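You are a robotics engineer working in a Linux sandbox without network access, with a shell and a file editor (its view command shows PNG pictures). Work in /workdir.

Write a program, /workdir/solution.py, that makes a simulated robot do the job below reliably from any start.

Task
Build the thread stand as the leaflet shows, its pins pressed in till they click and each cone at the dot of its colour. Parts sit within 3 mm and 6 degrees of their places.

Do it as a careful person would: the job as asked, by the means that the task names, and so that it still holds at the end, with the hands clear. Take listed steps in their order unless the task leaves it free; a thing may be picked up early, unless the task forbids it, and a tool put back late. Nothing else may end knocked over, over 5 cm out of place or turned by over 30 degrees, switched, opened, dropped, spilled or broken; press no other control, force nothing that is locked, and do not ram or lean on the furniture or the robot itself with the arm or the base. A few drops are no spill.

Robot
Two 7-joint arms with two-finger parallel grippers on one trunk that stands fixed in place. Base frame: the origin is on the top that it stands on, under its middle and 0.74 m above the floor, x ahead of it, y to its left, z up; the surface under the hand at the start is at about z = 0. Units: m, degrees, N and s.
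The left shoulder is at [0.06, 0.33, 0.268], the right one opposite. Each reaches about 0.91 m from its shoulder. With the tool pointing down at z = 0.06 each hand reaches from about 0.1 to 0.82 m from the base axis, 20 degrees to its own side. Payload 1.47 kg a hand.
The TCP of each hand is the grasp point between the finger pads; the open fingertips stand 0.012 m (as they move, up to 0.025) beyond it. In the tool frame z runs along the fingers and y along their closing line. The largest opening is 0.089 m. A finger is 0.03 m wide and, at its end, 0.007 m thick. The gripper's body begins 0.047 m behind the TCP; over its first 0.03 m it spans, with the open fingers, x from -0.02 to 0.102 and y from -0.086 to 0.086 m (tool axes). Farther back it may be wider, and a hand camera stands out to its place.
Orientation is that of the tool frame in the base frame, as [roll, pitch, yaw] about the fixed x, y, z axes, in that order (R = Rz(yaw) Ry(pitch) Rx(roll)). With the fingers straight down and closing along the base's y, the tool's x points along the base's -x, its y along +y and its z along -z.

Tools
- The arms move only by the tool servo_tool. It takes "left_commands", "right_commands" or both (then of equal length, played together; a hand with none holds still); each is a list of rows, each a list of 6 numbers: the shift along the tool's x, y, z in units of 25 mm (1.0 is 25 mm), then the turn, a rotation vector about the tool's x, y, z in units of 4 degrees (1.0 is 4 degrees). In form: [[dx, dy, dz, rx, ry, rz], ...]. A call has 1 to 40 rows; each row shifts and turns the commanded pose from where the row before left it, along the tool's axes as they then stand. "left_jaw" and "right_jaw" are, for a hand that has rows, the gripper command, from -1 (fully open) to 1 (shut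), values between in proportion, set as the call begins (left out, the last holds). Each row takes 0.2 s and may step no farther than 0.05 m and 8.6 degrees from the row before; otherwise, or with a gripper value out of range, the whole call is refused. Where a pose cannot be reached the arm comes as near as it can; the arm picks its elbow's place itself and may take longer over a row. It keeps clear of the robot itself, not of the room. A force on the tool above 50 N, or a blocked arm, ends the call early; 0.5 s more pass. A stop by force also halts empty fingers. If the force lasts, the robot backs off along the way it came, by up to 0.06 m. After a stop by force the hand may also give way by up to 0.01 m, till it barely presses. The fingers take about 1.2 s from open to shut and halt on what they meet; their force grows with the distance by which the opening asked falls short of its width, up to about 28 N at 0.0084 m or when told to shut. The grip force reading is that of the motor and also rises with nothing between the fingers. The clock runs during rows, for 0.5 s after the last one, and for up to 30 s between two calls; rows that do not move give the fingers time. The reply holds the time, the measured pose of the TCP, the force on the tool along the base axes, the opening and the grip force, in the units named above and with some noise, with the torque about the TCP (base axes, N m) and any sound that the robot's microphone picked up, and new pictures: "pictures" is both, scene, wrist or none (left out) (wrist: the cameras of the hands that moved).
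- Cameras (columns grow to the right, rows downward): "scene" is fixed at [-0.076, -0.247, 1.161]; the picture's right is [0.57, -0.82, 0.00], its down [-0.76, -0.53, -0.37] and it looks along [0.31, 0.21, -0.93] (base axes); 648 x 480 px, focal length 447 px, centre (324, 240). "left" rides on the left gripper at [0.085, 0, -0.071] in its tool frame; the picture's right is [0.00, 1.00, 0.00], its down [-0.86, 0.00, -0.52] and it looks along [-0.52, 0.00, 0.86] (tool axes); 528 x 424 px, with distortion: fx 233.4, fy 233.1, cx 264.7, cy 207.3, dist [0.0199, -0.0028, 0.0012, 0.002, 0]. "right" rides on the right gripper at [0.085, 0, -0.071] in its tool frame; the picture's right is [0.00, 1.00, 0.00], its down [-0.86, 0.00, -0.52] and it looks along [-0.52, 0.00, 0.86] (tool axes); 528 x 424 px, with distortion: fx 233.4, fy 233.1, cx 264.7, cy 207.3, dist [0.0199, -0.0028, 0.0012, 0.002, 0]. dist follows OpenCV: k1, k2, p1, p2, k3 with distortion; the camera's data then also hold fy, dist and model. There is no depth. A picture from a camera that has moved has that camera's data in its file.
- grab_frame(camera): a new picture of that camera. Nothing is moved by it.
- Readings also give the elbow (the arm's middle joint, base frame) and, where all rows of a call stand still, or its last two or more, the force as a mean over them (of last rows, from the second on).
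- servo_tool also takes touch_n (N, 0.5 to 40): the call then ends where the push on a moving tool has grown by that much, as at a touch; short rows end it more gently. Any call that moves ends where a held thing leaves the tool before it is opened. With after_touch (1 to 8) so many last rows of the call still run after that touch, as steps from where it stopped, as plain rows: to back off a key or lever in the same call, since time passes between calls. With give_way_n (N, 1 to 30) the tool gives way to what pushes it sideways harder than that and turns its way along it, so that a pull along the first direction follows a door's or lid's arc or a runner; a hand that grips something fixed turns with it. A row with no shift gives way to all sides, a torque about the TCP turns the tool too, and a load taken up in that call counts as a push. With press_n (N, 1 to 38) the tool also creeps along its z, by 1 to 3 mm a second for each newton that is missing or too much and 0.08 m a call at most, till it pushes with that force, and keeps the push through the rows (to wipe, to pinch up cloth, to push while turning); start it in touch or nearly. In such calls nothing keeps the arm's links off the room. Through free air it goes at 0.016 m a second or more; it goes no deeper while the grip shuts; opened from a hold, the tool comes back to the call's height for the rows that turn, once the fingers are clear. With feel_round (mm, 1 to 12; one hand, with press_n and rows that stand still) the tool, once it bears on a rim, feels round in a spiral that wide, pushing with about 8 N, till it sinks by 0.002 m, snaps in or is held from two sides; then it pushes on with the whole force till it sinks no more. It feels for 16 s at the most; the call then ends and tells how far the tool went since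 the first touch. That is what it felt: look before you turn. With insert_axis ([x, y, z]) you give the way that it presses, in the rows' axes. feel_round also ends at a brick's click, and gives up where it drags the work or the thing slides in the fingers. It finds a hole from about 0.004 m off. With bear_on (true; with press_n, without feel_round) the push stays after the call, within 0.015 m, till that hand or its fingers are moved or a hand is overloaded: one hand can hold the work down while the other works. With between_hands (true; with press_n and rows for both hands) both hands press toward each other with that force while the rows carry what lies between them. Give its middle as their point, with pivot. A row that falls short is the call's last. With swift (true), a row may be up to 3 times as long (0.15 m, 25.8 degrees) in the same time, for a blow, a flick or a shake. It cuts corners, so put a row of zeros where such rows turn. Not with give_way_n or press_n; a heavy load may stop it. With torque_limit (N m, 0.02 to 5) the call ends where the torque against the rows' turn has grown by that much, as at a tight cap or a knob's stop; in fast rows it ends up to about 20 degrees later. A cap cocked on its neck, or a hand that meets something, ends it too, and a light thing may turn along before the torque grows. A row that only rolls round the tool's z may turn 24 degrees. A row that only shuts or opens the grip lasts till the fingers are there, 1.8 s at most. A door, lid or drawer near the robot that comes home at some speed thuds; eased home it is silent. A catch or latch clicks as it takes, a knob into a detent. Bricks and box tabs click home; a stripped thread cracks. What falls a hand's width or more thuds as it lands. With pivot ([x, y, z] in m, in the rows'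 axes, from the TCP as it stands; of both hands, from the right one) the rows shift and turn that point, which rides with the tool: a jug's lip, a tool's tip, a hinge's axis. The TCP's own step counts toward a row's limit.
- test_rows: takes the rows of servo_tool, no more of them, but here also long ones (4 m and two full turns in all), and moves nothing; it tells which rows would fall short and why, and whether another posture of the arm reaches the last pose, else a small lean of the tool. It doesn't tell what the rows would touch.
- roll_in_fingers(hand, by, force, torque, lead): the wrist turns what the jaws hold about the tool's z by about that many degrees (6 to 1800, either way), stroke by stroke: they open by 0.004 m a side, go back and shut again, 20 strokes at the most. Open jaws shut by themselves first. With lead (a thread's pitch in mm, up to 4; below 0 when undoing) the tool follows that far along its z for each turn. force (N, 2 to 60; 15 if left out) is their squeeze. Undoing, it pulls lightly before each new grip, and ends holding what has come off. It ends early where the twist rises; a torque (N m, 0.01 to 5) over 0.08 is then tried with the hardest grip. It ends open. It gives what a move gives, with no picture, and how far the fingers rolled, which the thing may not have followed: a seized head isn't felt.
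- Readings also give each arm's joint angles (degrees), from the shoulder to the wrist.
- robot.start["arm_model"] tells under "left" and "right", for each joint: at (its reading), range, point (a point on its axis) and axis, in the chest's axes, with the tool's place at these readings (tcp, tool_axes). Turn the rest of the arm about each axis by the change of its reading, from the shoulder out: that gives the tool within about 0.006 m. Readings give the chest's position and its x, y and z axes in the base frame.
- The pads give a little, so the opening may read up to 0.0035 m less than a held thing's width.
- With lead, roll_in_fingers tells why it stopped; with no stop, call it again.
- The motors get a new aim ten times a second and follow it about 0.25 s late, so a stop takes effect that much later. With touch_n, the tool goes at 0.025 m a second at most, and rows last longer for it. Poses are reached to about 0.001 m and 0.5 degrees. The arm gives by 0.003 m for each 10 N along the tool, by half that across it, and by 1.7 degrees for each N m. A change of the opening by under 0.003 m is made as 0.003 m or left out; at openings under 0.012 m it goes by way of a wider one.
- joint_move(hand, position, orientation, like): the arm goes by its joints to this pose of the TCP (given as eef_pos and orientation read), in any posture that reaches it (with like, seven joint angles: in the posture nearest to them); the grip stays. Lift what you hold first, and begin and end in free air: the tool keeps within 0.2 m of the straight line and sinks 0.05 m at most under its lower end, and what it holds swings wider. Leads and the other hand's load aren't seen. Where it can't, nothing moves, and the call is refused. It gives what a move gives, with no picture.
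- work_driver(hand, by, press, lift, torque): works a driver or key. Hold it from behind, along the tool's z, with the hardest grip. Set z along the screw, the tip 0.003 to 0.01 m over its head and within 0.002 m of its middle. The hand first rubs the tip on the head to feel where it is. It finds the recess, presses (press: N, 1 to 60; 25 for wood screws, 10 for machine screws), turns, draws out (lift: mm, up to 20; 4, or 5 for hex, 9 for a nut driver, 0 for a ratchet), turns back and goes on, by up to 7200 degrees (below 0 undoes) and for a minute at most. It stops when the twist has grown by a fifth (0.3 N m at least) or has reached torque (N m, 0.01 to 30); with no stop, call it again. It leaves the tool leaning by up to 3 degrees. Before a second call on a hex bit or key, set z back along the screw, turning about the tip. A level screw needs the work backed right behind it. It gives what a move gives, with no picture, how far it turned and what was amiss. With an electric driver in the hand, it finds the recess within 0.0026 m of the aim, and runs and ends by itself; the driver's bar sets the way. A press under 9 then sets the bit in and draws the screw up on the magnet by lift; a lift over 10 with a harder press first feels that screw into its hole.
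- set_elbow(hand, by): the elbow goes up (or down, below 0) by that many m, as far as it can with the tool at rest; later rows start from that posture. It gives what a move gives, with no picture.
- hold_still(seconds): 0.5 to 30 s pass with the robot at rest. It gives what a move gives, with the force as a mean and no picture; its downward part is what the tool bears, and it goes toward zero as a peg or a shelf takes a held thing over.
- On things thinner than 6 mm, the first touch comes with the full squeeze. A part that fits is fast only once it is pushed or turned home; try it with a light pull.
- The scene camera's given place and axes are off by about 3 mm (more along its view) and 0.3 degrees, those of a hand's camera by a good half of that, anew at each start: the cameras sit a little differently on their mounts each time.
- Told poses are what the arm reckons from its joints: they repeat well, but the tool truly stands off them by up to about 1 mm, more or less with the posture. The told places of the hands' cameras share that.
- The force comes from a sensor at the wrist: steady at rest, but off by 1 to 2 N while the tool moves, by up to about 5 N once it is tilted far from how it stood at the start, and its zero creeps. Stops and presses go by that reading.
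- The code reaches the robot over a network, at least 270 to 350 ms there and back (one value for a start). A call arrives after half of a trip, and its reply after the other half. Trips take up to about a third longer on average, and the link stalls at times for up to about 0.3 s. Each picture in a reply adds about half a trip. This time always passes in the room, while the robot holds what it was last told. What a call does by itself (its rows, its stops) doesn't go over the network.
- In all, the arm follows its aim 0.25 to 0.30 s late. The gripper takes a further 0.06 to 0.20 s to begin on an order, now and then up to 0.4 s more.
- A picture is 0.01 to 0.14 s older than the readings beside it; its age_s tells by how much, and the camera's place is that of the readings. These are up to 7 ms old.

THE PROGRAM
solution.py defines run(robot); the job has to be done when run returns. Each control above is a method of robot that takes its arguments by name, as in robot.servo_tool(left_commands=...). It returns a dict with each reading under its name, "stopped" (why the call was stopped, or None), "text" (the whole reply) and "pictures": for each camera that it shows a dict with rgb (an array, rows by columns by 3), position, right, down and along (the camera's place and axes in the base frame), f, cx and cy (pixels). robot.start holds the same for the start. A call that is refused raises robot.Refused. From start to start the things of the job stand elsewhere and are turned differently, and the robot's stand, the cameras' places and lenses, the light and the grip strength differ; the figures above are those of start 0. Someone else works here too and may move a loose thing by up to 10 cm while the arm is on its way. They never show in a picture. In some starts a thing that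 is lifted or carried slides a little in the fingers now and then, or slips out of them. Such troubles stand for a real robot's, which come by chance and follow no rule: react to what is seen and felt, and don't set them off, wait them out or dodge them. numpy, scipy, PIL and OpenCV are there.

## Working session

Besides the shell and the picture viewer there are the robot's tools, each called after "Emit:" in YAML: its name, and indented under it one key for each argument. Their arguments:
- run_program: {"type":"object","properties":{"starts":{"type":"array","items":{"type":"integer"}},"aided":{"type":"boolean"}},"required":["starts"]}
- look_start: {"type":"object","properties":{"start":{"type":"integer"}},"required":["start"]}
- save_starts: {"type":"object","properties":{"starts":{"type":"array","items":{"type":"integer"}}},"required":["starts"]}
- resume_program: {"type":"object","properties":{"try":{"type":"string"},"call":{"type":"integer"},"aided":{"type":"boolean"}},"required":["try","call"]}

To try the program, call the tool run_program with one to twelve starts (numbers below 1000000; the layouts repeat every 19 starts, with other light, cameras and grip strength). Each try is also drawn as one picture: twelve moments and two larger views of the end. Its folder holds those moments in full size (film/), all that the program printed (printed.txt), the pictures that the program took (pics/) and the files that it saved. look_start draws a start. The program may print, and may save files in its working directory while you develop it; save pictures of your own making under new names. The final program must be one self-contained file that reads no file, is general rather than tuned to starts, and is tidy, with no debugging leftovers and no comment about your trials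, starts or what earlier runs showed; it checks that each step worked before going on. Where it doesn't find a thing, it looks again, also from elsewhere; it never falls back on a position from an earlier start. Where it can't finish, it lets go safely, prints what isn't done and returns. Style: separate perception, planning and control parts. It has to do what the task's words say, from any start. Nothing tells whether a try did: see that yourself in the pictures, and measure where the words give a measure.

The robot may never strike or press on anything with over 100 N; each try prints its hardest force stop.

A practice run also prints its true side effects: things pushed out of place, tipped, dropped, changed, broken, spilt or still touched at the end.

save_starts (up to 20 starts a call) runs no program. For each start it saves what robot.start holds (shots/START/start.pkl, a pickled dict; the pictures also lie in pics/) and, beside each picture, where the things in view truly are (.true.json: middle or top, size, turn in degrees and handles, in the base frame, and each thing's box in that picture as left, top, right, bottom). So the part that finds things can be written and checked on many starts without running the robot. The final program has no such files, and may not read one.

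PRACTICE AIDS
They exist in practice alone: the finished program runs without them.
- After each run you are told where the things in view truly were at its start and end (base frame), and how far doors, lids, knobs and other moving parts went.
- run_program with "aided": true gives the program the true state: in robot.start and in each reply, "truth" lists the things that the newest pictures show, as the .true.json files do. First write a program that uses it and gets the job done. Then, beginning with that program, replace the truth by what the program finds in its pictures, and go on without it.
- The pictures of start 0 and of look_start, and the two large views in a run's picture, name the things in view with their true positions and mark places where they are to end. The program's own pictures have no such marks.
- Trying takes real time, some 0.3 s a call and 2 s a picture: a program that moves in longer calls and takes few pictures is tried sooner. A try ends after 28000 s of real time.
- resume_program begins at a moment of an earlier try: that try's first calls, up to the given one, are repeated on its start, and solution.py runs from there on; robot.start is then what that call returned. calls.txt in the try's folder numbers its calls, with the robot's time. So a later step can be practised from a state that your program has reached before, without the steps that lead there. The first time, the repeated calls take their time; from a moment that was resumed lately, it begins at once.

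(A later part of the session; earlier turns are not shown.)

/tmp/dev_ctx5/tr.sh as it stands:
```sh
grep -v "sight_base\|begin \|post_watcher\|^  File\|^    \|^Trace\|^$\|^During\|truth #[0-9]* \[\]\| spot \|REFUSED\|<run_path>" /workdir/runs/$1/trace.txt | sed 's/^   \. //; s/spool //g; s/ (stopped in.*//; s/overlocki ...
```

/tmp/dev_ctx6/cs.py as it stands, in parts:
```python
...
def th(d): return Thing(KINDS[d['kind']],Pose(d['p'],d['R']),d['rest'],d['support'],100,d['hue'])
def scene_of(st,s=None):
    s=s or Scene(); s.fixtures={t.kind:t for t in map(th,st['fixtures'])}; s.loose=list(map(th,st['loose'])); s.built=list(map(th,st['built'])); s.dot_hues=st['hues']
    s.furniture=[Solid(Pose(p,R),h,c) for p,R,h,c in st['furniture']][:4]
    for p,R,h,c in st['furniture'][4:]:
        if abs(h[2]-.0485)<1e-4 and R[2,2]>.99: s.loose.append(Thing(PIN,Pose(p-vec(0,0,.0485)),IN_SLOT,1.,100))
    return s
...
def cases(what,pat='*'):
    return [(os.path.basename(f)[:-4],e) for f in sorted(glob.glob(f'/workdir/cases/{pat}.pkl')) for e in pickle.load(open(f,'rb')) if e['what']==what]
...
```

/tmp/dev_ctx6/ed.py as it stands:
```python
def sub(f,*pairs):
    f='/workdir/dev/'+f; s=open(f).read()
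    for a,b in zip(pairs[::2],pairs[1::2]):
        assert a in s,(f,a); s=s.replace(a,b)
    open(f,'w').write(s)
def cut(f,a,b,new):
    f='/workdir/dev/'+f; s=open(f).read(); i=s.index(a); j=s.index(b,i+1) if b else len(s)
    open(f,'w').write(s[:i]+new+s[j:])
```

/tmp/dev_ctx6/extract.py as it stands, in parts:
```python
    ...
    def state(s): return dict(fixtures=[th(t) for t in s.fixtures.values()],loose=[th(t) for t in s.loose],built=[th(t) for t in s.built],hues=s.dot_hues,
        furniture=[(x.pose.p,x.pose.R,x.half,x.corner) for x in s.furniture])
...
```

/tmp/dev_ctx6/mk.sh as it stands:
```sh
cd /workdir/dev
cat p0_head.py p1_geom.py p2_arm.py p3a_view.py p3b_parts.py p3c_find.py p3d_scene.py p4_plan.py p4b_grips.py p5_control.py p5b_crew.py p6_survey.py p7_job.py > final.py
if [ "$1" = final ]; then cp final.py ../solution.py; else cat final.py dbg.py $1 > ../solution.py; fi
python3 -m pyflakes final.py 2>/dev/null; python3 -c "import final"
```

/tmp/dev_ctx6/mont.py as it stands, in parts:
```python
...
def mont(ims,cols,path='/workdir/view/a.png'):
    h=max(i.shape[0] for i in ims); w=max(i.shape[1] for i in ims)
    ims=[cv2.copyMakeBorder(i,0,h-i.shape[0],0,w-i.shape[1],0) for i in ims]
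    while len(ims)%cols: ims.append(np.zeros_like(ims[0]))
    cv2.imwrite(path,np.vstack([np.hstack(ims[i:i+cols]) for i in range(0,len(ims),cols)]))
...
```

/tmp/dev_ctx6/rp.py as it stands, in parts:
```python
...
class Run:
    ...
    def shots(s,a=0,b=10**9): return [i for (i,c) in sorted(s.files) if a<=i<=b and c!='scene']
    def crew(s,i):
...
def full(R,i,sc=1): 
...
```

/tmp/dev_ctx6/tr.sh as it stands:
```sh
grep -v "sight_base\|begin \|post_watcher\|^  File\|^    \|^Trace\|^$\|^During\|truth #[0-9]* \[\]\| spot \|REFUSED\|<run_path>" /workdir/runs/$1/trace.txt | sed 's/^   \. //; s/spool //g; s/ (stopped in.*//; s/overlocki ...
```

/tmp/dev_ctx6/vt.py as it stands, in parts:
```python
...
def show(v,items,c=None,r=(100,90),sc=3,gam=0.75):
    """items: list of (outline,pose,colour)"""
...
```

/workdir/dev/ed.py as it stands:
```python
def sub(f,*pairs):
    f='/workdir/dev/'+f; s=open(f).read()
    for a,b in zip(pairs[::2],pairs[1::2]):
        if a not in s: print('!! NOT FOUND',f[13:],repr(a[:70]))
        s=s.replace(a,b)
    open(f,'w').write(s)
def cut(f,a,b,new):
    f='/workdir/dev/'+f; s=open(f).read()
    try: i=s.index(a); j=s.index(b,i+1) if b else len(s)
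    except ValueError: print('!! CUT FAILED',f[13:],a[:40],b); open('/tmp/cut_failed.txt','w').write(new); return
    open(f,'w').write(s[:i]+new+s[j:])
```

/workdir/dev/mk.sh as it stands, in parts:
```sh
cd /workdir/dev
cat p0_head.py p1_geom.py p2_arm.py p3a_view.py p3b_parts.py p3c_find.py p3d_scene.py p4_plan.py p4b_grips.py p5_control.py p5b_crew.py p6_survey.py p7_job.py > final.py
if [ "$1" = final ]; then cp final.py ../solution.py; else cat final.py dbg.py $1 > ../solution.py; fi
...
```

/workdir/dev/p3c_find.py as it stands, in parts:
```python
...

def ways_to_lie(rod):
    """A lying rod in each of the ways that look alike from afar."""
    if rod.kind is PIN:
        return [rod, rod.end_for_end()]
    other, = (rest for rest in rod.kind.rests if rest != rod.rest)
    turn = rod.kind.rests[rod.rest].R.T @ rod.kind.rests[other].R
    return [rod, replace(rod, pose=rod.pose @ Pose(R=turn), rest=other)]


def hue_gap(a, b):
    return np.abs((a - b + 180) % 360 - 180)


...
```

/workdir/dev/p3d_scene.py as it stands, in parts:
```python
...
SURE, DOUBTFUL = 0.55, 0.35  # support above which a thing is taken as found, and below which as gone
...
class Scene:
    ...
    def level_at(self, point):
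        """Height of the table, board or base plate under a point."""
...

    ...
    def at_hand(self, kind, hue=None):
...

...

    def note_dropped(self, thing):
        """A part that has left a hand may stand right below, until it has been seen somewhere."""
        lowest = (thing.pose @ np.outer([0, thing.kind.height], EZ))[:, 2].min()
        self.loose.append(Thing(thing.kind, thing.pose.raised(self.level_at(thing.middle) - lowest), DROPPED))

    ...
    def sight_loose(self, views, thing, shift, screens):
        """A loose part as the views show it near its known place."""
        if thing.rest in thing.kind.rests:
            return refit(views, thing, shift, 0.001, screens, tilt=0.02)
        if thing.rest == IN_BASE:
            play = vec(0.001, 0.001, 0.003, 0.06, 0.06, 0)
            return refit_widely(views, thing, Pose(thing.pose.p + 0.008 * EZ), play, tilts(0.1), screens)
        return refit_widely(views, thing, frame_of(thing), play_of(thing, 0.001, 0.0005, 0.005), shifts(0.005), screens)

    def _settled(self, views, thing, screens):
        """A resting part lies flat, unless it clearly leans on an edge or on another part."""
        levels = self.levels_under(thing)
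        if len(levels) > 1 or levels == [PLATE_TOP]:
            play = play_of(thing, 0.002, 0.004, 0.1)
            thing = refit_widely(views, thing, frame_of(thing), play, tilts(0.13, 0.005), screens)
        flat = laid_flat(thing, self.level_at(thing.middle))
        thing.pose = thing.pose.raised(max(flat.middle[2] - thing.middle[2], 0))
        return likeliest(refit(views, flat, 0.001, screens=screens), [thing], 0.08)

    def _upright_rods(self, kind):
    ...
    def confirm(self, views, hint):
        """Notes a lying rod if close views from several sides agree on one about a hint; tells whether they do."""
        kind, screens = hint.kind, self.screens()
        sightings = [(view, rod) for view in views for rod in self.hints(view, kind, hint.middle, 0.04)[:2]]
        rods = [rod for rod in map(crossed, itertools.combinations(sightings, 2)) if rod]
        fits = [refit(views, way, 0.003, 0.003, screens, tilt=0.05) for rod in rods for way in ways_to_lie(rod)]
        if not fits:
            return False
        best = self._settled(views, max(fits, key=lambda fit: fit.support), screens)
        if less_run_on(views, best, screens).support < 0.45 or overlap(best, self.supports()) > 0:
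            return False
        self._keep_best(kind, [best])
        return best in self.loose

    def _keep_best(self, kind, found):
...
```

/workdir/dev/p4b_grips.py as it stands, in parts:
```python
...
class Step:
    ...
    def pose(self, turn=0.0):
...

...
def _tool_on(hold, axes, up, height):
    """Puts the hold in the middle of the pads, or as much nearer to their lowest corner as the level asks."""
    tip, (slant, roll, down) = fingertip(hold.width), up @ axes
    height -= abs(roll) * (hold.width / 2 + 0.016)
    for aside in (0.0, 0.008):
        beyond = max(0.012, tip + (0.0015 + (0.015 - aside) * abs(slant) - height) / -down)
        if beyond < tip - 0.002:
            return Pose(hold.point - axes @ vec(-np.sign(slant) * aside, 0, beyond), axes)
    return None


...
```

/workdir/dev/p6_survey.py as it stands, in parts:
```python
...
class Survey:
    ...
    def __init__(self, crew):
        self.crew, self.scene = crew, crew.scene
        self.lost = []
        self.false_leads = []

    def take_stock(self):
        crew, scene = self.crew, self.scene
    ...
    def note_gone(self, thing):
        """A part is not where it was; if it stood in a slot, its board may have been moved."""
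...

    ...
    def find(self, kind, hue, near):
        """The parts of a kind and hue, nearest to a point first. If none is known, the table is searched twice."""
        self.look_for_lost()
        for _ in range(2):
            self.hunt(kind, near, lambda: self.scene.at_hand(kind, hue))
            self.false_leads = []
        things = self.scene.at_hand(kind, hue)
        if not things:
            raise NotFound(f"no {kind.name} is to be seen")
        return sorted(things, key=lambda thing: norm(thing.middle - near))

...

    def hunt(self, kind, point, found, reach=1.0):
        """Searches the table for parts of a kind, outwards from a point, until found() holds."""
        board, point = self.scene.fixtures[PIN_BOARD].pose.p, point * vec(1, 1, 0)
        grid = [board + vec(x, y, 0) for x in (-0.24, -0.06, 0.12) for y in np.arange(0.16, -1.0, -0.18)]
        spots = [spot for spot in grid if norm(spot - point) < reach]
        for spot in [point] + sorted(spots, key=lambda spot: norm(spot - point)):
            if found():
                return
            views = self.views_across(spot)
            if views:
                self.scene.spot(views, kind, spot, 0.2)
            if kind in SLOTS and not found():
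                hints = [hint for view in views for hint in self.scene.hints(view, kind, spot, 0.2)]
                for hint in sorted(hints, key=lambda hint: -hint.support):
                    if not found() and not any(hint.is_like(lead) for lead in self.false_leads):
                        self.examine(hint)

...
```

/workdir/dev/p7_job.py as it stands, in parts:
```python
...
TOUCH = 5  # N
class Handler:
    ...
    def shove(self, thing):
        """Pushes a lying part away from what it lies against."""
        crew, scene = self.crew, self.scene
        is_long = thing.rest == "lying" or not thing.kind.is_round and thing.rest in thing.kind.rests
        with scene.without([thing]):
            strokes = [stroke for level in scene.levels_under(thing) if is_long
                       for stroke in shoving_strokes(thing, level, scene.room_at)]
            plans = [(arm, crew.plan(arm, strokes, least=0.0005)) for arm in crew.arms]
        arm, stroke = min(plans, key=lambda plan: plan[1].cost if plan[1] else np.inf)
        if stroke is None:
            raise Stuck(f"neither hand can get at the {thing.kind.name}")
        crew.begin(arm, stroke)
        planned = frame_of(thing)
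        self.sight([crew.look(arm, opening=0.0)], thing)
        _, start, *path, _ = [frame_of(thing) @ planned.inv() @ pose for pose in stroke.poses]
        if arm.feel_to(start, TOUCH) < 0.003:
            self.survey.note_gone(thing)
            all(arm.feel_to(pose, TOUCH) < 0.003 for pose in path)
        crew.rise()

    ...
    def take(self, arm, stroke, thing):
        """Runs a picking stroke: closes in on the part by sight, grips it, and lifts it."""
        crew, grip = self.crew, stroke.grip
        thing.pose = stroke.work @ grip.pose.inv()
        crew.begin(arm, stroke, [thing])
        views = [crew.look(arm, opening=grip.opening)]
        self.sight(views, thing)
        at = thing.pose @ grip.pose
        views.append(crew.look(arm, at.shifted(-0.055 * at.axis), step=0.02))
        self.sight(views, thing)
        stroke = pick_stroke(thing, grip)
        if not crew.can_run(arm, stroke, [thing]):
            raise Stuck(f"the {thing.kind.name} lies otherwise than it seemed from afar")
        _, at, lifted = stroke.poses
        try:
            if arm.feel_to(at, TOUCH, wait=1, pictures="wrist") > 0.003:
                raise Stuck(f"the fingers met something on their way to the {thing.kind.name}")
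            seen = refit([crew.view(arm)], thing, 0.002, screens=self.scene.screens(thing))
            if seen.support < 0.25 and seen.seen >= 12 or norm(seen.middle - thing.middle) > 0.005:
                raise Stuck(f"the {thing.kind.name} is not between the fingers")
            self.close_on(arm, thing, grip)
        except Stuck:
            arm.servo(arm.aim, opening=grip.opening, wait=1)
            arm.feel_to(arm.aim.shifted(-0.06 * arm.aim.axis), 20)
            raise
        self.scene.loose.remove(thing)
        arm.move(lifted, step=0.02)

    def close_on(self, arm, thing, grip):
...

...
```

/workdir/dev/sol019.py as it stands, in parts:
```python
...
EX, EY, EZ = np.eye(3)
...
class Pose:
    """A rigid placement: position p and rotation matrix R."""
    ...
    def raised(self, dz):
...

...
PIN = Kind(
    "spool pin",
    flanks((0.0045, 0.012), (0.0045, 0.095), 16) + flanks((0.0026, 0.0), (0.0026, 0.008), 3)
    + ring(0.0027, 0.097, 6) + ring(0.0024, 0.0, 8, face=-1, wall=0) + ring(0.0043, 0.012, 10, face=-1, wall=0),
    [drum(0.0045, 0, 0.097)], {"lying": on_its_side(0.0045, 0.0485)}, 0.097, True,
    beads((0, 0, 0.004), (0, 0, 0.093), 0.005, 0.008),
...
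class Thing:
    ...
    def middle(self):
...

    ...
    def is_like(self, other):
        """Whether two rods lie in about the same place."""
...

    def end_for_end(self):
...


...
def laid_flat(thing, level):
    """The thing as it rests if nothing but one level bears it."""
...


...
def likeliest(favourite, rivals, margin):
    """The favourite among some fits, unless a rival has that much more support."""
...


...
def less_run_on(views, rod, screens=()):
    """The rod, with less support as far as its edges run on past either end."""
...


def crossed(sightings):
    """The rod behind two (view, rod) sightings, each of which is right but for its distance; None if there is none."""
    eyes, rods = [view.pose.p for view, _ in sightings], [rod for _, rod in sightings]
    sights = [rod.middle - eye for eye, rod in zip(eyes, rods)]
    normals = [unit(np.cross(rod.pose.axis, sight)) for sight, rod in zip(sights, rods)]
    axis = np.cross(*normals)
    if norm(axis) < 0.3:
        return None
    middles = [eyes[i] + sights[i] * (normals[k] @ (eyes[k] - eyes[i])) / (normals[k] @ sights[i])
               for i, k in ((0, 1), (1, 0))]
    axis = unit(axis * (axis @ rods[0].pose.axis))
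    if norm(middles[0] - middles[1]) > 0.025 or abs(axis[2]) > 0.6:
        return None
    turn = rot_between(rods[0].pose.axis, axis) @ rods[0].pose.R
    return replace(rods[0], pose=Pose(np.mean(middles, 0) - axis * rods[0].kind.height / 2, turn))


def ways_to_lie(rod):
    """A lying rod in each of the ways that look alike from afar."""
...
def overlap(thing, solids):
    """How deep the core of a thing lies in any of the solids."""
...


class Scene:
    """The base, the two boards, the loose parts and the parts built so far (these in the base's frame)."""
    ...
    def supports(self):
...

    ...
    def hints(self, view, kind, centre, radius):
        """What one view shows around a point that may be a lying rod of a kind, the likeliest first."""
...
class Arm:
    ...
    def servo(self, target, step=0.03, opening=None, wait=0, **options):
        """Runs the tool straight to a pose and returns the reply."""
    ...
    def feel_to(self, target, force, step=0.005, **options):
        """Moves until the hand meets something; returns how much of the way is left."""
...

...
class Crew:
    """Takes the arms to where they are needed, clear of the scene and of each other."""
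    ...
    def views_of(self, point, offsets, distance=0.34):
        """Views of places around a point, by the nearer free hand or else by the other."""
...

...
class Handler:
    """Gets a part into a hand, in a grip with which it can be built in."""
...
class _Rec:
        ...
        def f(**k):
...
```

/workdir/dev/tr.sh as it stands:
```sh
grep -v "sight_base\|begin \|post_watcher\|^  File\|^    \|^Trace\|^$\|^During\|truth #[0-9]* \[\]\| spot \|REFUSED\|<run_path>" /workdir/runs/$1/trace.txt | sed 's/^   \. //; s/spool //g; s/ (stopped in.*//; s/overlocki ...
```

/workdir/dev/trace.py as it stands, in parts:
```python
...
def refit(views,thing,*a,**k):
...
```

```bash
cd /workdir/dev; python3 - <<'E'
from ed import *
sub('p3d_scene.py',
"""            return refit(views, thing, shift, 0.001, screens, tilt=0.02)
""","""            return self._borne(refit(views, thing, shift, 0.001, screens, tilt=0.02))
""",
"""    def _settled(self, views, thing, screens):""",
'''    def _borne(self, thing):
        """A resting part, raised as far as it seems to be sunk in what bears it."""
        flat = laid_flat(thing, self.level_at(thing.middle))
        return replace(thing, pose=thing.pose.raised(max(flat.middle[2] - thing.middle[2], 0)))

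    def _settled(self, views, thing, screens):''',
"""        flat = laid_flat(thing, self.level_at(thing.middle))
        thing.pose = thing.pose.raised(max(flat.middle[2] - thing.middle[2], 0))
        return likeliest(refit(views, flat, 0.001, screens=screens), [thing], 0.08)
""","""        flat = refit(views, laid_flat(thing, self.level_at(thing.middle)), 0.001, screens=screens)
        return self._borne(likeliest(flat, [thing], 0.08))
""")
sub('p4b_grips.py',"height -= abs(roll) * (hold.width / 2 + 0.016)","height -= max(abs(roll) - 0.03, 0) * (hold.width / 2 + 0.016)",
"if beyond < tip - 0.002:","if beyond < tip - 0.0015:")
E
sh mk.sh trace.py; cd ..; for s in 88 95 96 93 90; do echo == $s; grep -v "^   \." runs/019_start$s/trace.txt | grep -v ": done" | head -6; done; sh dev/tr.sh 019_start88 200 | grep -n -A22 -B6 "slipped" | cut -c1-220 | head -60
```

```text
== 88
spool pin 3: the spool pin has slipped out of the left hand
cone holder 1: the fingers did not close on the cone holder
cone holder 1: a cone holder is not where it was
The thread stand is built.
== 95
spool pin 1: the spool pin is not between the fingers
guide: the right arm has come to a posture that does not serve
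The thread stand is built.
== 96
felt pad 2: the felt pad is not between the fingers
felt pad 2: a felt pad is not where it was
The thread stand is built.
== 93
cone 3: the cone has slipped out of the right hand
mast: the mast has slipped out of the right hand
The thread stand is built.
== 90
felt pad 1: the felt pad has slipped out of the left hand
felt pad 3: neither hand can get at the felt pad
felt pad 3: neither hand can get at the felt pad
felt pad 3: neither hand can get at the felt pad
felt pad 3: neither hand can get at the felt pad
felt pad 3: neither hand can get at the felt pad
28-pin 2: done
29-#87 sight pin/in [450.6 348.2  57.6] s0.86/32 d [-0.1 -1.1  0.1] up1.00
30-#88 sight pin/in [450.9 348.   57.5] s0.86/64 d [ 0.3 -0.3 -0.1] up1.00
31-#89 feel_to 5N left -0.5 z 0.0725 F[0.1, -0.1, 0.4] w0.0268
32-#89 take pin/in [451.2 347.4  57.6] s0.94/30 d [ 0.3 -0.5  0. ]
33-#90 close_on left w0.0087 g28.1 lean 0 hold [ 0.  0. 52.] play 0.018
34:pin 3: the pin has slipped out of the left hand
35-#96 feel_to 20N left 0.4 z 0.1495 F[0.0, 0.8, -0.6] w0.0887
36-#105 confirm 2v hint pin/ly [256.6 -27.2   9. ] s0.58/0 -> pin/ly [262.2  -8.7  19.6] s0.63/93
37-#107 sight pin/in [450.4 415.3  57.6] s0.88/32 d [-0.2 -0.9  0.1] up1.00
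38-#108 sight pin/in [450.3 415.1  57.5] s0.88/64 d [-0.1 -0.2 -0.1] up1.00
39-#109 feel_to 5N left -0.2 z 0.0728 F[0.1, -0.1, 0.4] w0.0268
40-#109 take pin/in [450.6 414.4  57.7] s0.93/30 d [ 0.3 -0.8  0.1]
41-#110 close_on left w0.0087 g27.9 lean 0 hold [ 0.  0. 52.] play 0.018
42-#114 feel_to 5N left 11.8 z 0.0808 F[-0.1, 0.0, 0.9] w0.0087
43-#115 feel_to 20N left 0.2 z 0.2006 F[0.1, -0.1, -0.1] w0.0087
44-#115 gauge hold [-0.   0.  51.8]
45-#133 refit_held pin d[ 0.3 -1.1 -1.1] r[ 0.2 -0.9  0. ] foot[0.8 1.2 1.1] s0.75/168
46-#136 feel_to 5N left 7.0 z 0.0851 F[1.1, -1.7, -3.6] w0.0087
47-#137 feel_to 14N left 19.8 z 0.0808 F[0.8, -1.3, -0.5] w0.0087 click
48-#140 sight_built pin 2v d[-0.3  0.3 -0.4] tilt 1.3 s0.85/102
49-pin 3: done
50-#142 sight pin/ly [259.  -10.7  19.6] s0.48/30 d [-3.3 -2.  -0.1] up0.00
51-#143 feel_to 5N left 1.1 z 0.0444 F[0.1, -0.4, 0.7] w0.0
52-#144 feel_to 5N left 44.3 z 0.0447 F[1.1, 0.7, 0.6] w0.0
53-#145 feel_to 20N left -0.4 z 0.1651 F[0.3, -0.2, 0.3] w0.0
54-#145 shove pin/ly [259.  -10.7  19.6] s0.00/93
55-#154 confirm 2v hint pin/ly [257.2 -28.9   9. ] s0.99/0 -> no
56-#156 confirm 3v hint pin/ly [257.2 -28.9   9. ] s0.99/0 -> no
```

```bash
cd /workdir; sh dev/tr.sh 019_start88 200 | sed -n 55,90p | cut -c1-200; cd dev; ./py <<'E'
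from rp import *
R=Run('019_start88'); S=R.shots(96,175); print(S)
mont([full(R,i,.75) for i in (100,103,105,142,152,154,156,158) if i in S],4)
E
```

```text
#154 confirm 2v hint pin/ly [257.2 -28.9   9. ] s0.99/0 -> no
#156 confirm 3v hint pin/ly [257.2 -28.9   9. ] s0.99/0 -> no
#158 confirm 4v hint pin/ly [257.2 -28.9   9. ] s0.99/0 -> no
#163 confirm 2v hint pin/ly [306.2  16.8   9. ] s0.59/0 -> no
#165 confirm 3v hint pin/ly [306.2  16.8   9. ] s0.59/0 -> no
#167 confirm 4v hint pin/ly [306.2  16.8   9. ] s0.59/0 -> no
#171 confirm 2v hint pin/ly [258.2   2.    9. ] s0.58/0 -> pin/ly [255.  -21.5  22. ] s0.80/99
#173 sight pin/ly [253.2 -24.5  21.9] s0.89/48 d [-1.8 -3.  -0.1] up0.01
#174 sight pin/ly [252.9 -24.6  21.7] s0.82/96 d [-0.3 -0.1 -0.2] up-0.00
#175 feel_to 5N left 0.2 z 0.0432 F[-0.1, -0.4, 0.5] w0.0268
#175 take pin/ly [252.8 -24.6  21.9] s0.83/52 d [-0.1 -0.   0.2]
#176 close_on left w0.0087 g27.8 lean 90 hold [ 0.  0. 75.] play 0.018
#177 hand_over left False
#180 feel_to 3N left 2.3 z 0.0261 F[-0.5, 0.3, 3.6] w0.0087
#183 put_down [240.4 119.8   4.8]
#191 confirm 2v hint pin/ly [241.8 121.    9. ] s1.00/0 -> pin/ly [239.6 121.3   4.3] s0.73/98
#193 sight pin/ly [241.4 120.6   4.2] s0.52/56 d [ 1.8 -0.8 -0.1] up0.00
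#194 sight pin/ly [241.7 120.5   2.8] s0.62/112 d [ 0.3 -0.1 -1.4] up-0.01
#195 feel_to 5N left -0.0 z 0.0251 F[0.1, 0.0, 0.6] w0.0272
#195 take pin/ly [241.5 120.7   3. ] s0.75/56 d [-0.2  0.3  0.2]
#196 close_on left w0.0087 g28.2 lean 90 hold [ 0.  0. 16.] play 0.018
#201 refit_held pin d[ 1.7 -0.1 -1.7] r[ 0.  -0.4 -0.4] foot[-0.2  2.3 -0.1] s0.71/50
#203 feel_to 5N left 0.6 z 0.4108 F[-0.2, -0.2, -0.6] w0.0268
#204 close_on right w0.0087 g27.6 lean 0 hold [ 0.  0. 75.] play 0.018
#206 hand_over left True
#216 refit_held pin d[-0.5  0.4  1. ] r[ 0.1 -0.2  0. ] foot[ 0.6  0.5 -1. ] s0.81/207
#219 feel_to 5N left 6.5 z 0.1112 F[-0.1, 0.6, -0.8] w0.0087
#220 feel_to 14N left 45.9 z 0.1069 F[1.5, 0.4, -0.7] w0.0087 click
#223 sight_built pin 2v d[-1.2 -0.4 -1.6] tilt 1.1 s0.83/106
pin 4: done
#225 sight felt pad/st [283.7 261.   13.4] s0.97/41 d [-0.   0.3  0.4] up1.00
#226 sight felt pad/st [283.7 261.   14. ] s0.95/81 d [-0.   0.1  0.6] up1.00
#227 feel_to 5N left 0.4 z 0.0339 F[-0.1, -0.3, 0.3] w0.072
#227 take felt pad/st [283.4 261.   13.8] s0.89/41 d [-0.3 -0.  -0.2]
#228 close_on left w0.0496 g5.0 lean 0 hold [0. 0. 4.] play 0.018
#235 refit_held felt pad d[-5.9 -0.3  6.3] r[ 0.1 -4.3  0. ] foot[-4.5 -4.3 -6.3] s0.66/99
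[99, 101, 103, 105, 107, 108, 109, 117, 128, 129, 130, 131, 132, 133, 139, 140, 142, 148, 150, 152, 154, 156, 158, 161, 163, 165, 167, 169, 171, 173, 174, 175]
```

View /workdir/view/a.png

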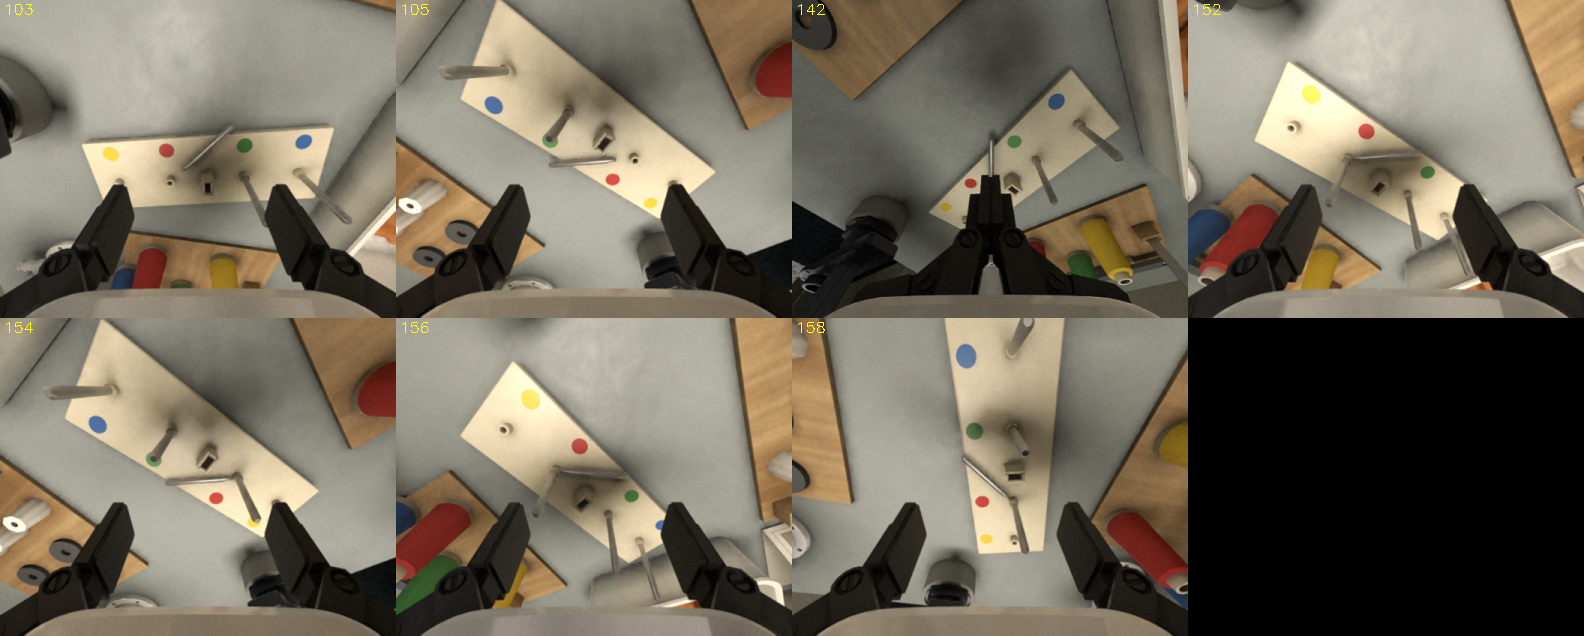

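```bash
cd /workdir/dev; cat extract.py; cat x3.py
```

```text
"""python3 extract.py SOLFILE RUN...  -> /workdir/cases/RUN.pkl: scene states at spot() and pick_up() calls"""
import sys,os,io,contextlib,pickle; sys.path.insert(0,'/workdir/dev')
import rp
os.makedirs('/workdir/cases',exist_ok=True); os.chdir('/tmp')
import types
for name in sys.argv[2:]:
    M=types.ModuleType('sol'); sys.modules['sol']=M; exec(open('/workdir/dev/'+sys.argv[1]).read(),M.__dict__)
    R=rp.Run(name); out=[]
    def th(t): return dict(kind=t.kind.name,p=t.pose.p,R=t.pose.R,rest=t.rest,support=t.support,hue=t.hue)
    def state(s): return dict(fixtures=[th(t) for t in s.fixtures.values()],loose=[th(t) for t in s.loose],built=[th(t) for t in s.built],hues=s.dot_hues,
        furniture=[(x.pose.p,x.pose.R,x.half,x.corner) for x in s.furniture])
    cv=M.Crew.view
    def view(c,a):
        v=cv(c,a); v.tag=(R.i,a.hand,a.mount.p,a.mount.R,a.tint); return v
    M.Crew.view=view
    sp=M.Scene.spot
    def spot(s,V,kind,c,rad):
        e=dict(what='spot',i=R.i,views=[v.tag for v in V],kind=kind.name,c=c,rad=rad,before=state(s)); sp(s,V,kind,c,rad); e['after']=state(s); out.append(e)
    M.Scene.spot=spot
    pl=M.Crew.nearest_first
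    def nf(c,p):
        f=sys._getframe(1)
        if f.f_code.co_name=='pick_up' and f.f_locals.get('final'):
            out.append(dict(what='pick',i=R.i,step=str(f.f_locals['step']),thing=th(f.f_locals['thing']),state=state(c.scene),q=[a.q for a in c.arms]))
        return pl(c,p)
    M.Crew.nearest_first=nf
    an=M.Scene.anchor
    def anchor(s,v,*a):
        r=an(s,v,*a); f=sys._getframe(1).f_locals
        if 'hover' in f:
            V=f['views']+[v]*r; arm=f['arm']
            out.append(dict(what='hover',i=R.i,hover=f['hover'],views=[x.tag for x in V],cams=[(x.pose.p,x.pose.R) for x in V],load=th(arm.load),frame=(arm.grip_frame.p,arm.grip_frame.R),state=state(s)))
        return r
    M.Scene.anchor=anchor
    with contextlib.redirect_stdout(io.StringIO()):
        try: M._run(M._Rec(R))
        except Exception as e: print(name,'ended',repr(e),R.i,len(R.log),file=sys.stderr)
    pickle.dump(out,open(f'/workdir/cases/{name}.pkl','wb')); print(name,len(out),R.i,len(R.log),flush=True)
# ---- fault injection 3: drops mid-way; lying rods come from the truth when CHEAT
CHEAT=True
_plan={'n':0,'on':False}
def _things(r):
    T=r.get('truth') or []; return T.get('things',T) if isinstance(T,dict) else T
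_bi=Builder.build_in
def _build_in(b,arm,step,watched):
    if _plan['n']>0:
        _plan['n']-=1; c=b.crew; dst=b.scene.base@step.pose().p; src=arm.pose.p
        for _ in range(6):
            p=src+_rng.uniform(0.08,1.0)*(dst-src)+_rng.normal(size=3)*.025; p[2]=max(src[2],arm.pose.p[2]-arm.load.middle[2]+.17+arm.held.kind.height/2*(arm.load.pose.axis[2]>.5)-.02)
            s=c.plan(arm,[Stroke([Pose(p,rot_z(a)@arm.pose.R)],arm.hull()) for a in np.radians(np.arange(0,360,30))],least=.02)
            if s: break
        if s:
            c.make_room(arm,s); c.travel(arm,s.postures[0])
            k={arm.hand+'_commands':[[0.]*6]*2}; w=arm.opening
            arm.robot.servo_tool(**k,**{arm.hand+'_jaw':1-2*min(w+.03,.0889)/.0889})
            print('   . INJECT',_now(),arm.held.kind.name,arm.load.middle*1e3)
            arm._take(arm.robot.servo_tool(**k,**{arm.hand+'_jaw':1-2*min(w+.025,.0889)/.0889}))
    return _bi(b,arm,step,watched)
Builder.build_in=_build_in
_spot0=Scene.spot
def _spot(s,V,kind,c,rad):
    _spot0(s,V,kind,c,rad)
    T=[t for e in _R[0].log[-8:] if isinstance(e[2],dict) and e[2]['pictures'] for t in _things(e[2])]
    T={tuple(t['centre']):t for t in T if t['name'].endswith(kind.name)}.values()
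    if _plan['on']: print('   . truth',_now(),[(t['centre'],t['tilt']) for t in T if t['tilt']>3 or kind not in SLOTS],'found',[_t(t) for t in s.at_hand(kind) if t.rest!=IN_SLOT][:2])
    if CHEAT and kind in SLOTS:
        s.loose=[t for t in s.loose if t.kind is not kind or t.rest in (IN_SLOT,IN_BASE) and t.support>0]
        for t in list(T)[-1:]:
            if t['tilt']>60 and norm((vec(*t['centre'])-c)[:2])<.2:
                H=[]
                for y in range(0,360,6):
                    for r in kind.rests:
                        h=Thing(kind,Pose(R=rot_z(np.radians(y))@rot_y(np.radians(90-t['tilt'])))@kind.rests[r],r); h.pose=h.pose.shifted(vec(*t['centre'])-h.middle); H.append(h)
                F=[_refit(V,h,.002) for h in H]; k=int(np.argmax([f.support*(f.seen>15) for f in F]))
                print('   . cheat',_now(),_t(F[k]),'flip',round(F[(k+len(F)//2)%len(F)].support,2)); s.loose.append(replace(F[k],support=.8))
Scene.spot=_spot
_align0=Builder.align
def _align(b,arm,w,step,seat):
    at,off=_align0(b,arm,w,step,seat)
    if step.kind is PAD:
        d=(.002,.0026,.0032,.0038)[STATIONS.index(step.x)]; at=at.shifted(rot_z(_rng.uniform(0,7))@EX*d); print('   . INJECT pad offset',d)
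    return at,off
Builder.align=_align
def _run(robot):
    global _rng
    _rng=np.random.default_rng(int(1e4*abs(robot.start['right_eef_pos'][1]+robot.start['left_eef_pos'][0])))
    b=Builder(robot); sc=b.scene; b.survey.take_stock(); _plan['on']=True; S=building_steps(sc.dot_hues); dead=[]
    pins=sorted(sc.at_hand(PIN),key=lambda t:t.middle[1]); T=[t for t in _things(robot.start) if t['name']=='spool pin']
    mine=min(pins,key=lambda t:norm(t.middle-T[0]['centre'])) if T else pins[-1]; rest=[t for t in pins if t is not mine]
    def go(k,n):
        step=S[k]; _plan['n']=n
        if step.x in dead: return
        try: b.carry_out(step)
        except Stuck as e:
            print('FAILED',step,e); dead.append(step.x); b.survey.lost=[]
            for a in b.crew.arms:
                try: b.handler.lay_aside(a)
                except Stuck as e: print(e); a.held and a.release()
            b.survey.lost=[]; sc.furniture+=[s for t in sc.loose if t.kind is step.kind and t.rest!=IN_SLOT and step.kind in SLOTS for s in t.solids]
    f0=list(sc.furniture); sc.loose=[t for t in sc.loose if t not in rest]; sc.furniture=f0+[s for t in rest for s in t.solids]; NEEDED[PIN]=1
    first=int(_rng.integers(4)); go(first,4)
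    sc.furniture=[s for s in sc.furniture[:len(f0)]+sc.furniture[len(f0)+3:]]; sc.loose=[t for t in sc.loose if t.kind is not PIN]+rest; NEEDED[PIN]=4-len(dead)
    for k in range(4):
        if k!=first: go(k,0)
    for k in range(4,8): go(k,int(k==5))
    j=0 if STATIONS[0] not in dead else 1
    go(8+j,2); go(12+j,2); go(16,2); go(17,1)
    b.stand_back()
ATTEMPTS=9
```

```bash
cd /workdir/dev; python3 - <<'E'
from ed import *
cut('extract.py',"    pl=M.Crew.nearest_first","    an=M.Scene.anchor","""    pl=M.Handler.pick_up
    def pu(h,things):
        out.append(dict(what='pick',i=R.i,thing=th(things[0]),state=state(h.scene),q=[a.q for a in h.crew.arms])); return pl(h,things)
    M.Handler.pick_up=pu
    cf=M.Scene.confirm
    def confirm(s,V,hint):
        e=dict(what='confirm',i=R.i,views=[v.tag for v in V],hint=th(hint),before=state(s)); r=e['ok']=cf(s,V,hint); e['after']=state(s); out.append(e); return r
    M.Scene.confirm=confirm
""")
E
python3 extract.py sol019.py 019_start88 & python3 extract.py sol019.py 019_start93; wait
cat > evc.py <<'E'
from cs import *
def detail(s,V,hint):
    kind,screens=hint.kind,s.screens()
    S=[(v,r) for v in V for r in s.hints(v,kind,hint.middle,.04)[:2]]
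    rods=[r for r in map(crossed,itertools.combinations(S,2)) if r]
    fits=[refit(V,w,.003,.003,screens,tilt=.05) for r in rods for w in ways_to_lie(r)]
    print('   sightings',[(V.index(v),(r.middle*1e3).round().tolist(),round(r.support,2)) for v,r in S])
    print('   fits',[((f.middle*1e3).round().tolist(),round(f.support,2)) for f in fits])
    if fits:
        b=s._settled(V,max(fits,key=lambda f:f.support),screens); print('   best',b.middle*1e3,round(b.support,2),round(less_run_on(V,b,screens).support,2),round(overlap(b,s.supports())*1e3,1)); return b
E
./py <<'E'
from evc import *
ims=[]
for n,e in cases('confirm','019*'):
    if len(e['views'])<2: continue
    s=scene_of(e['before']); V=views_of(n,e); print(n,e['i'],e['ok']); b=detail(s,V,th(e['hint']))
    if b and e['i'] in (105,158,171): ims+=[show(v,[(PIN.outline,b.pose,(0,255,0))],c=b.middle,r=(65,60),sc=3) for v in V]
mont(ims,4)
E
```

```text
019_start93 47 486 487
019_start88 66 563 564
019_start88 105 True
   sightings [(0, [265.0, -15.0, 9.0], 1.0), (0, [234.0, -7.0, 9.0], 0.81), (1, [233.0, -42.0, 9.0], 0.51), (1, [258.0, -4.0, 9.0], 0.5)]
   fits [([263.0, -10.0, 21.0], 0.54), ([262.0, -9.0, 19.0], 0.65)]
   best [262.24  -8.71  21.5 ] 0.63 0.59 -2.0
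019_start88 154 False
   sightings [(0, [257.0, -32.0, 9.0], 0.97), (0, [286.0, 10.0, 9.0], 0.84), (1, [228.0, -49.0, 9.0], 0.53), (1, [241.0, -27.0, 9.0], 0.44)]
   fits [([252.0, -25.0, 19.0], 0.56), ([249.0, -29.0, 20.0], 0.6)]
   best [248.73 -29.51  21.5 ] 0.61 0.61 5.4
019_start88 156 False
   sightings [(0, [257.0, -32.0, 9.0], 0.97), (0, [286.0, 10.0, 9.0], 0.84), (1, [228.0, -49.0, 9.0], 0.53), (1, [241.0, -27.0, 9.0], 0.44), (2, [255.0, -33.0, 9.0], 0.84), (2, [238.0, -4.0, 9.0], 0.64)]
   fits [([250.0, -29.0, 20.0], 0.52), ([249.0, -30.0, 20.0], 0.59), ([249.0, -28.0, 19.0], 0.53), ([248.0, -30.0, 19.0], 0.59)]
   best [248.37 -29.38  21.5 ] 0.59 0.57 5.5
019_start88 158 False
   sightings [(0, [257.0, -32.0, 9.0], 0.97), (0, [286.0, 10.0, 9.0], 0.84), (1, [228.0, -49.0, 9.0], 0.53), (1, [241.0, -27.0, 9.0], 0.44), (2, [255.0, -33.0, 9.0], 0.84), (2, [238.0, -4.0, 9.0], 0.64), (3, [248.0, -22.0, 9.0], 1.0), (3, [261.0, -0.0, 9.0], 0.58)]
   fits [([249.0, -29.0, 21.0], 0.53), ([249.0, -30.0, 21.0], 0.59), ([252.0, -25.0, 21.0], 0.58), ([252.0, -25.0, 22.0], 0.62), ([248.0, -30.0, 19.0], 0.55), ([248.0, -30.0, 20.0], 0.64), ([252.0, -24.0, 20.0], 0.59), ([252.0, -25.0, 20.0], 0.62)]
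   best [248.2  -29.62  21.5 ] 0.64 0.63 5.6
019_start88 163 False
   sightings [(0, [282.0, 6.0, 9.0], 0.47), (0, [274.0, 15.0, 9.0], 0.4), (1, [285.0, 15.0, 9.0], 0.38)]
   fits [([286.0, 10.0, 16.0], 0.43), ([285.0, 10.0, 15.0], 0.44)]
   best [284.63  11.47  21.5 ] 0.39 0.26 -2.0
019_start88 165 False
   sightings [(0, [282.0, 6.0, 9.0], 0.47), (0, [274.0, 15.0, 9.0], 0.4), (1, [285.0, 15.0, 9.0], 0.38), (2, [280.0, 9.0, 9.0], 0.39), (2, [288.0, 9.0, 9.0], 0.38)]
   fits [([285.0, 10.0, 15.0], 0.43), ([285.0, 10.0, 15.0], 0.44), ([278.0, 17.0, 23.0], 0.31), ([278.0, 17.0, 23.0], 0.45), ([285.0, 10.0, 16.0], 0.44), ([287.0, 11.0, 16.0], 0.43)]
   best [279.19  16.99  21.5 ] 0.5 0.42 -2.0
019_start88 167 False
   sightings [(0, [282.0, 6.0, 9.0], 0.47), (0, [274.0, 15.0, 9.0], 0.4), (1, [285.0, 15.0, 9.0], 0.38), (2, [280.0, 9.0, 9.0], 0.39), (2, [288.0, 9.0, 9.0], 0.38), (3, [285.0, 15.0, 9.0], 0.38), (3, [340.0, 32.0, 9.0], 0.36)]
   fits [([286.0, 10.0, 16.0], 0.46), ([285.0, 10.0, 15.0], 0.45), ([287.0, 10.0, 16.0], 0.47), ([285.0, 10.0, 16.0], 0.45), ([278.0, 17.0, 23.0], 0.31), ([279.0, 17.0, 21.0], 0.46), ([286.0, 10.0, 16.0], 0.45), ([287.0, 11.0, 16.0], 0.43), ([288.0, 11.0, 16.0], 0.48), ([288.0, 11.0, 16.0], 0.49)]
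   best [288.83  11.29  21.5 ] 0.48 0.45 -0.6
019_start88 171 True
   sightings [(0, [253.0, -26.0, 9.0], 0.92), (0, [284.0, 7.0, 9.0], 0.43), (1, [234.0, 1.0, 9.0], 0.56), (1, [251.0, -19.0, 9.0], 0.51)]
   fits [([255.0, -22.0, 21.0], 0.7), ([255.0, -22.0, 23.0], 0.75)]
   best [255.02 -21.51  22.04] 0.8 0.74 -2.5
019_start88 191 True
   sightings [(0, [241.0, 122.0, 9.0], 1.0), (0, [263.0, 136.0, 9.0], 0.47), (1, [241.0, 120.0, 9.0], 0.99), (1, [270.0, 135.0, 9.0], 0.5)]
   fits [([241.0, 121.0, 2.0], 0.6), ([240.0, 121.0, 3.0], 0.6), ([266.0, 136.0, 4.0], 0.4), ([267.0, 136.0, 4.0], 0.5)]
   best [239.58 121.34   4.5 ] 0.73 0.71 -2.0
```

View /workdir/view/a.png

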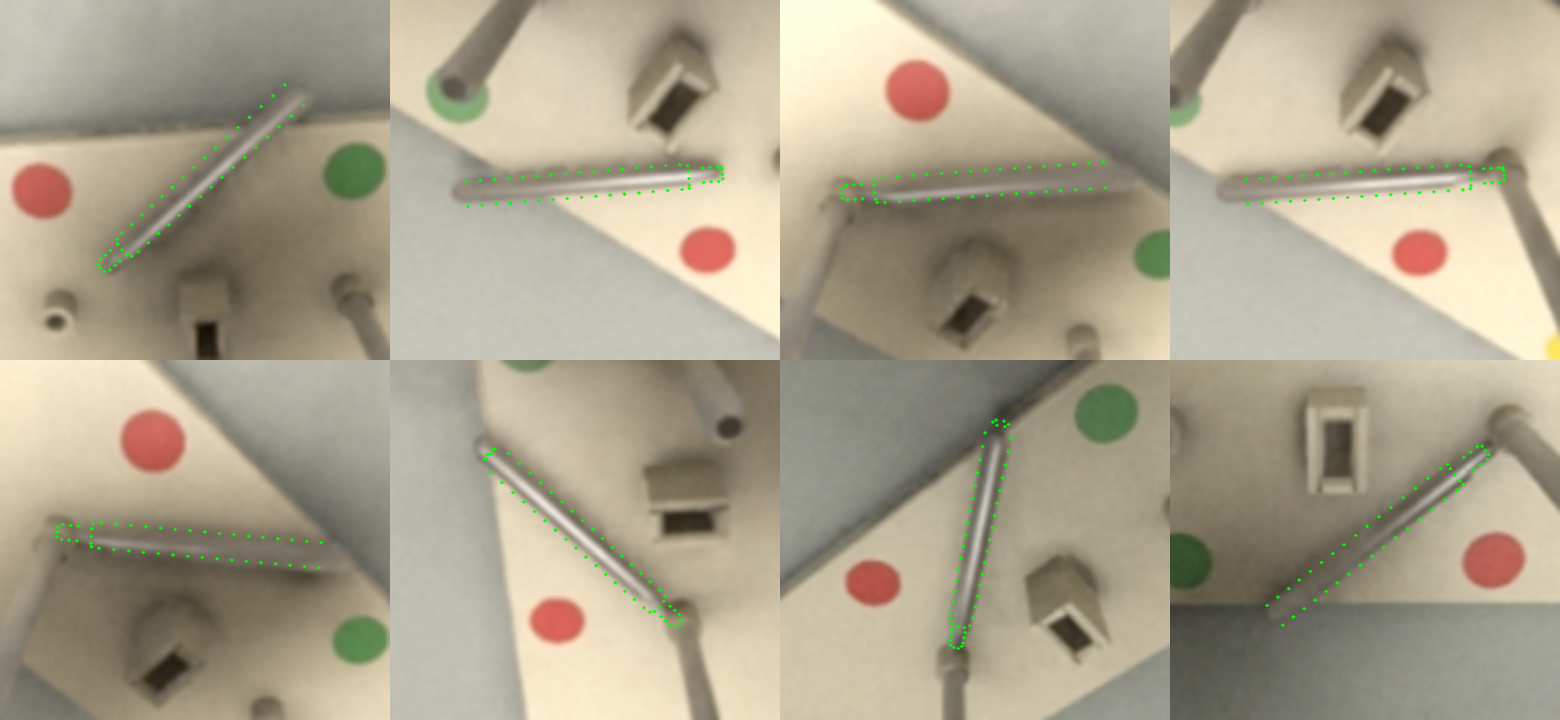

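```bash
cd /workdir/dev; python3 - <<'E'
from ed import *
cut('p3d_scene.py',"        rods = [rod for rod in map(crossed","        self._keep_best(kind, [best])",
"""        rods = [refit(views, rod, 0.003, 0.003, screens, tilt=0.05)
                for rod in map(crossed, itertools.combinations(sightings, 2)) if rod]
        fits = [self._borne(refit(views, way, 0.002, 0.002, screens, tilt=0.03))
                for rod in sorted(rods, key=lambda rod: -rod.support)[:2] for way in ways_to_lie(rod)]
        fits = [less_run_on(views, fit, screens) for fit in fits if overlap(fit, self.supports()) < 0.001]
        if not fits:
            return False
        best = self._settled(views, max(fits, key=lambda fit: fit.support), screens)
        if less_run_on(views, best, screens).support < 0.5:
            return False
""")
cut('p3c_find.py','def ways_to_lie(rod):','def hue_gap','''def ways_to_lie(rod):
    """A lying rod in each of the ways that look alike from afar: turned, or slid along itself."""
    if rod.kind is PIN:
        turned = rod.end_for_end()
    else:
        other, = (rest for rest in rod.kind.rests if rest != rod.rest)
        turned = replace(rod, pose=rod.pose @ Pose(R=rod.kind.rests[rod.rest].R.T @ rod.kind.rests[other].R), rest=other)
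    return [replace(way, pose=way.pose @ Pose(slide * EZ)) for way in (rod, turned)
            for slide in (0, -0.004, 0.004, -0.008, 0.008, -0.012, 0.012)]


''')
sub('p6_survey.py',
"""        self.false_leads = []

    def take_stock""","""        self.missed, self.false_leads = [], []

    def take_stock""",
"""    def note_dropped(self, thing):
        self.scene""",'''    def note_missed(self, thing):
        """The fingers have not found a part; a lying rod that they miss twice in one place is a false lead."""
        if any(thing.is_like(other) for other in self.missed):
            self.false_leads.append(thing)
        self.missed.append(thing)
        self.note_gone(thing)

    def note_dropped(self, thing):
        self.scene''',
"""        for _ in range(2):
            self.hunt(kind, near, lambda: self.scene.at_hand(kind, hue))
            self.false_leads = []
""","""        for least in (SURE, DOUBTFUL):
            self.hunt(kind, near, lambda: self.scene.at_hand(kind, hue), least=least)
            if not self.scene.at_hand(kind, hue):
                self.false_leads = []
""",
'''    def hunt(self, kind, point, found, reach=1.0):
        """Searches the table for parts of a kind, outwards from a point, until found() holds."""''',
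'''    def hunt(self, kind, point, found, reach=1.0, least=SURE):
        """Searches the table for parts of a kind, outwards from a point, until found() holds.

        Hints of a lying rod are followed up if they have the `least` support."""''',
"if not found() and not any(hint.is_like(lead) for lead in self.false_leads):","if hint.support >= least and not found() and not any(map(hint.is_like, self.false_leads)):")
sub('p7_job.py',"""            self.close_on(arm, thing, grip)
        except Stuck:
            arm.servo(arm.aim, opening=grip.opening, wait=1)
""","""            self.close_on(arm, thing, grip)
        except Stuck:
            if thing.rest in thing.kind.rests:
                self.survey.note_missed(thing)
            arm.servo(arm.aim, opening=grip.opening, wait=1)
""",
"""            all(arm.feel_to(pose, TOUCH) < 0.003 for pose in path)
""","""            for pose in path:
                if arm.feel_to(pose, TOUCH) > 0.003:
                    break
""")
E
sh mk.sh trace.py; ./py <<'E'
from cs import *
ims=[]
for n,e in cases('confirm','019*'):
    if len(e['views'])<2: continue
    s=scene_of(e['before']); V=views_of(n,e); t=time.time(); r=s.confirm(V,th(e['hint'])); b=[x for x in s.loose if x.kind is PIN and x.rest=='lying']
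    print(n,e['i'],e['ok'],r,[(x.middle*1e3,round(x.support,2)) for x in b],round(time.time()-t,1))
    if r and e['i'] in (105,158,171): ims+=[show(v,[(PIN.outline,b[0].pose,(0,255,0))],c=b[0].middle,r=(55,50),sc=3) for v in V]
mont(ims,4)
E
```

```text
019_start88 105 True True [(array([262.96,  -9.19,  21.5 ]), 0.56)] 0.6
019_start88 154 False True [(array([251.47, -25.45,  21.5 ]), 0.63)] 0.7
019_start88 156 False True [(array([251.2 , -25.08,  21.5 ]), 0.57)] 1.5
019_start88 158 False True [(array([251.73, -24.84,  21.5 ]), 0.63)] 2.1
019_start88 163 False False [(array([258.97, -10.74,  19.58]), 0.0)] 0.6
019_start88 165 False False [(array([258.97, -10.74,  19.58]), 0.0)] 1.6
019_start88 167 False False [(array([258.97, -10.74,  19.58]), 0.0)] 2.2
019_start88 171 True True [(array([254.99, -21.53,  22.06]), 0.8)] 0.7
019_start88 191 True True [(array([240.29, 119.77,   4.5 ]), 0.79)] 0.8
```

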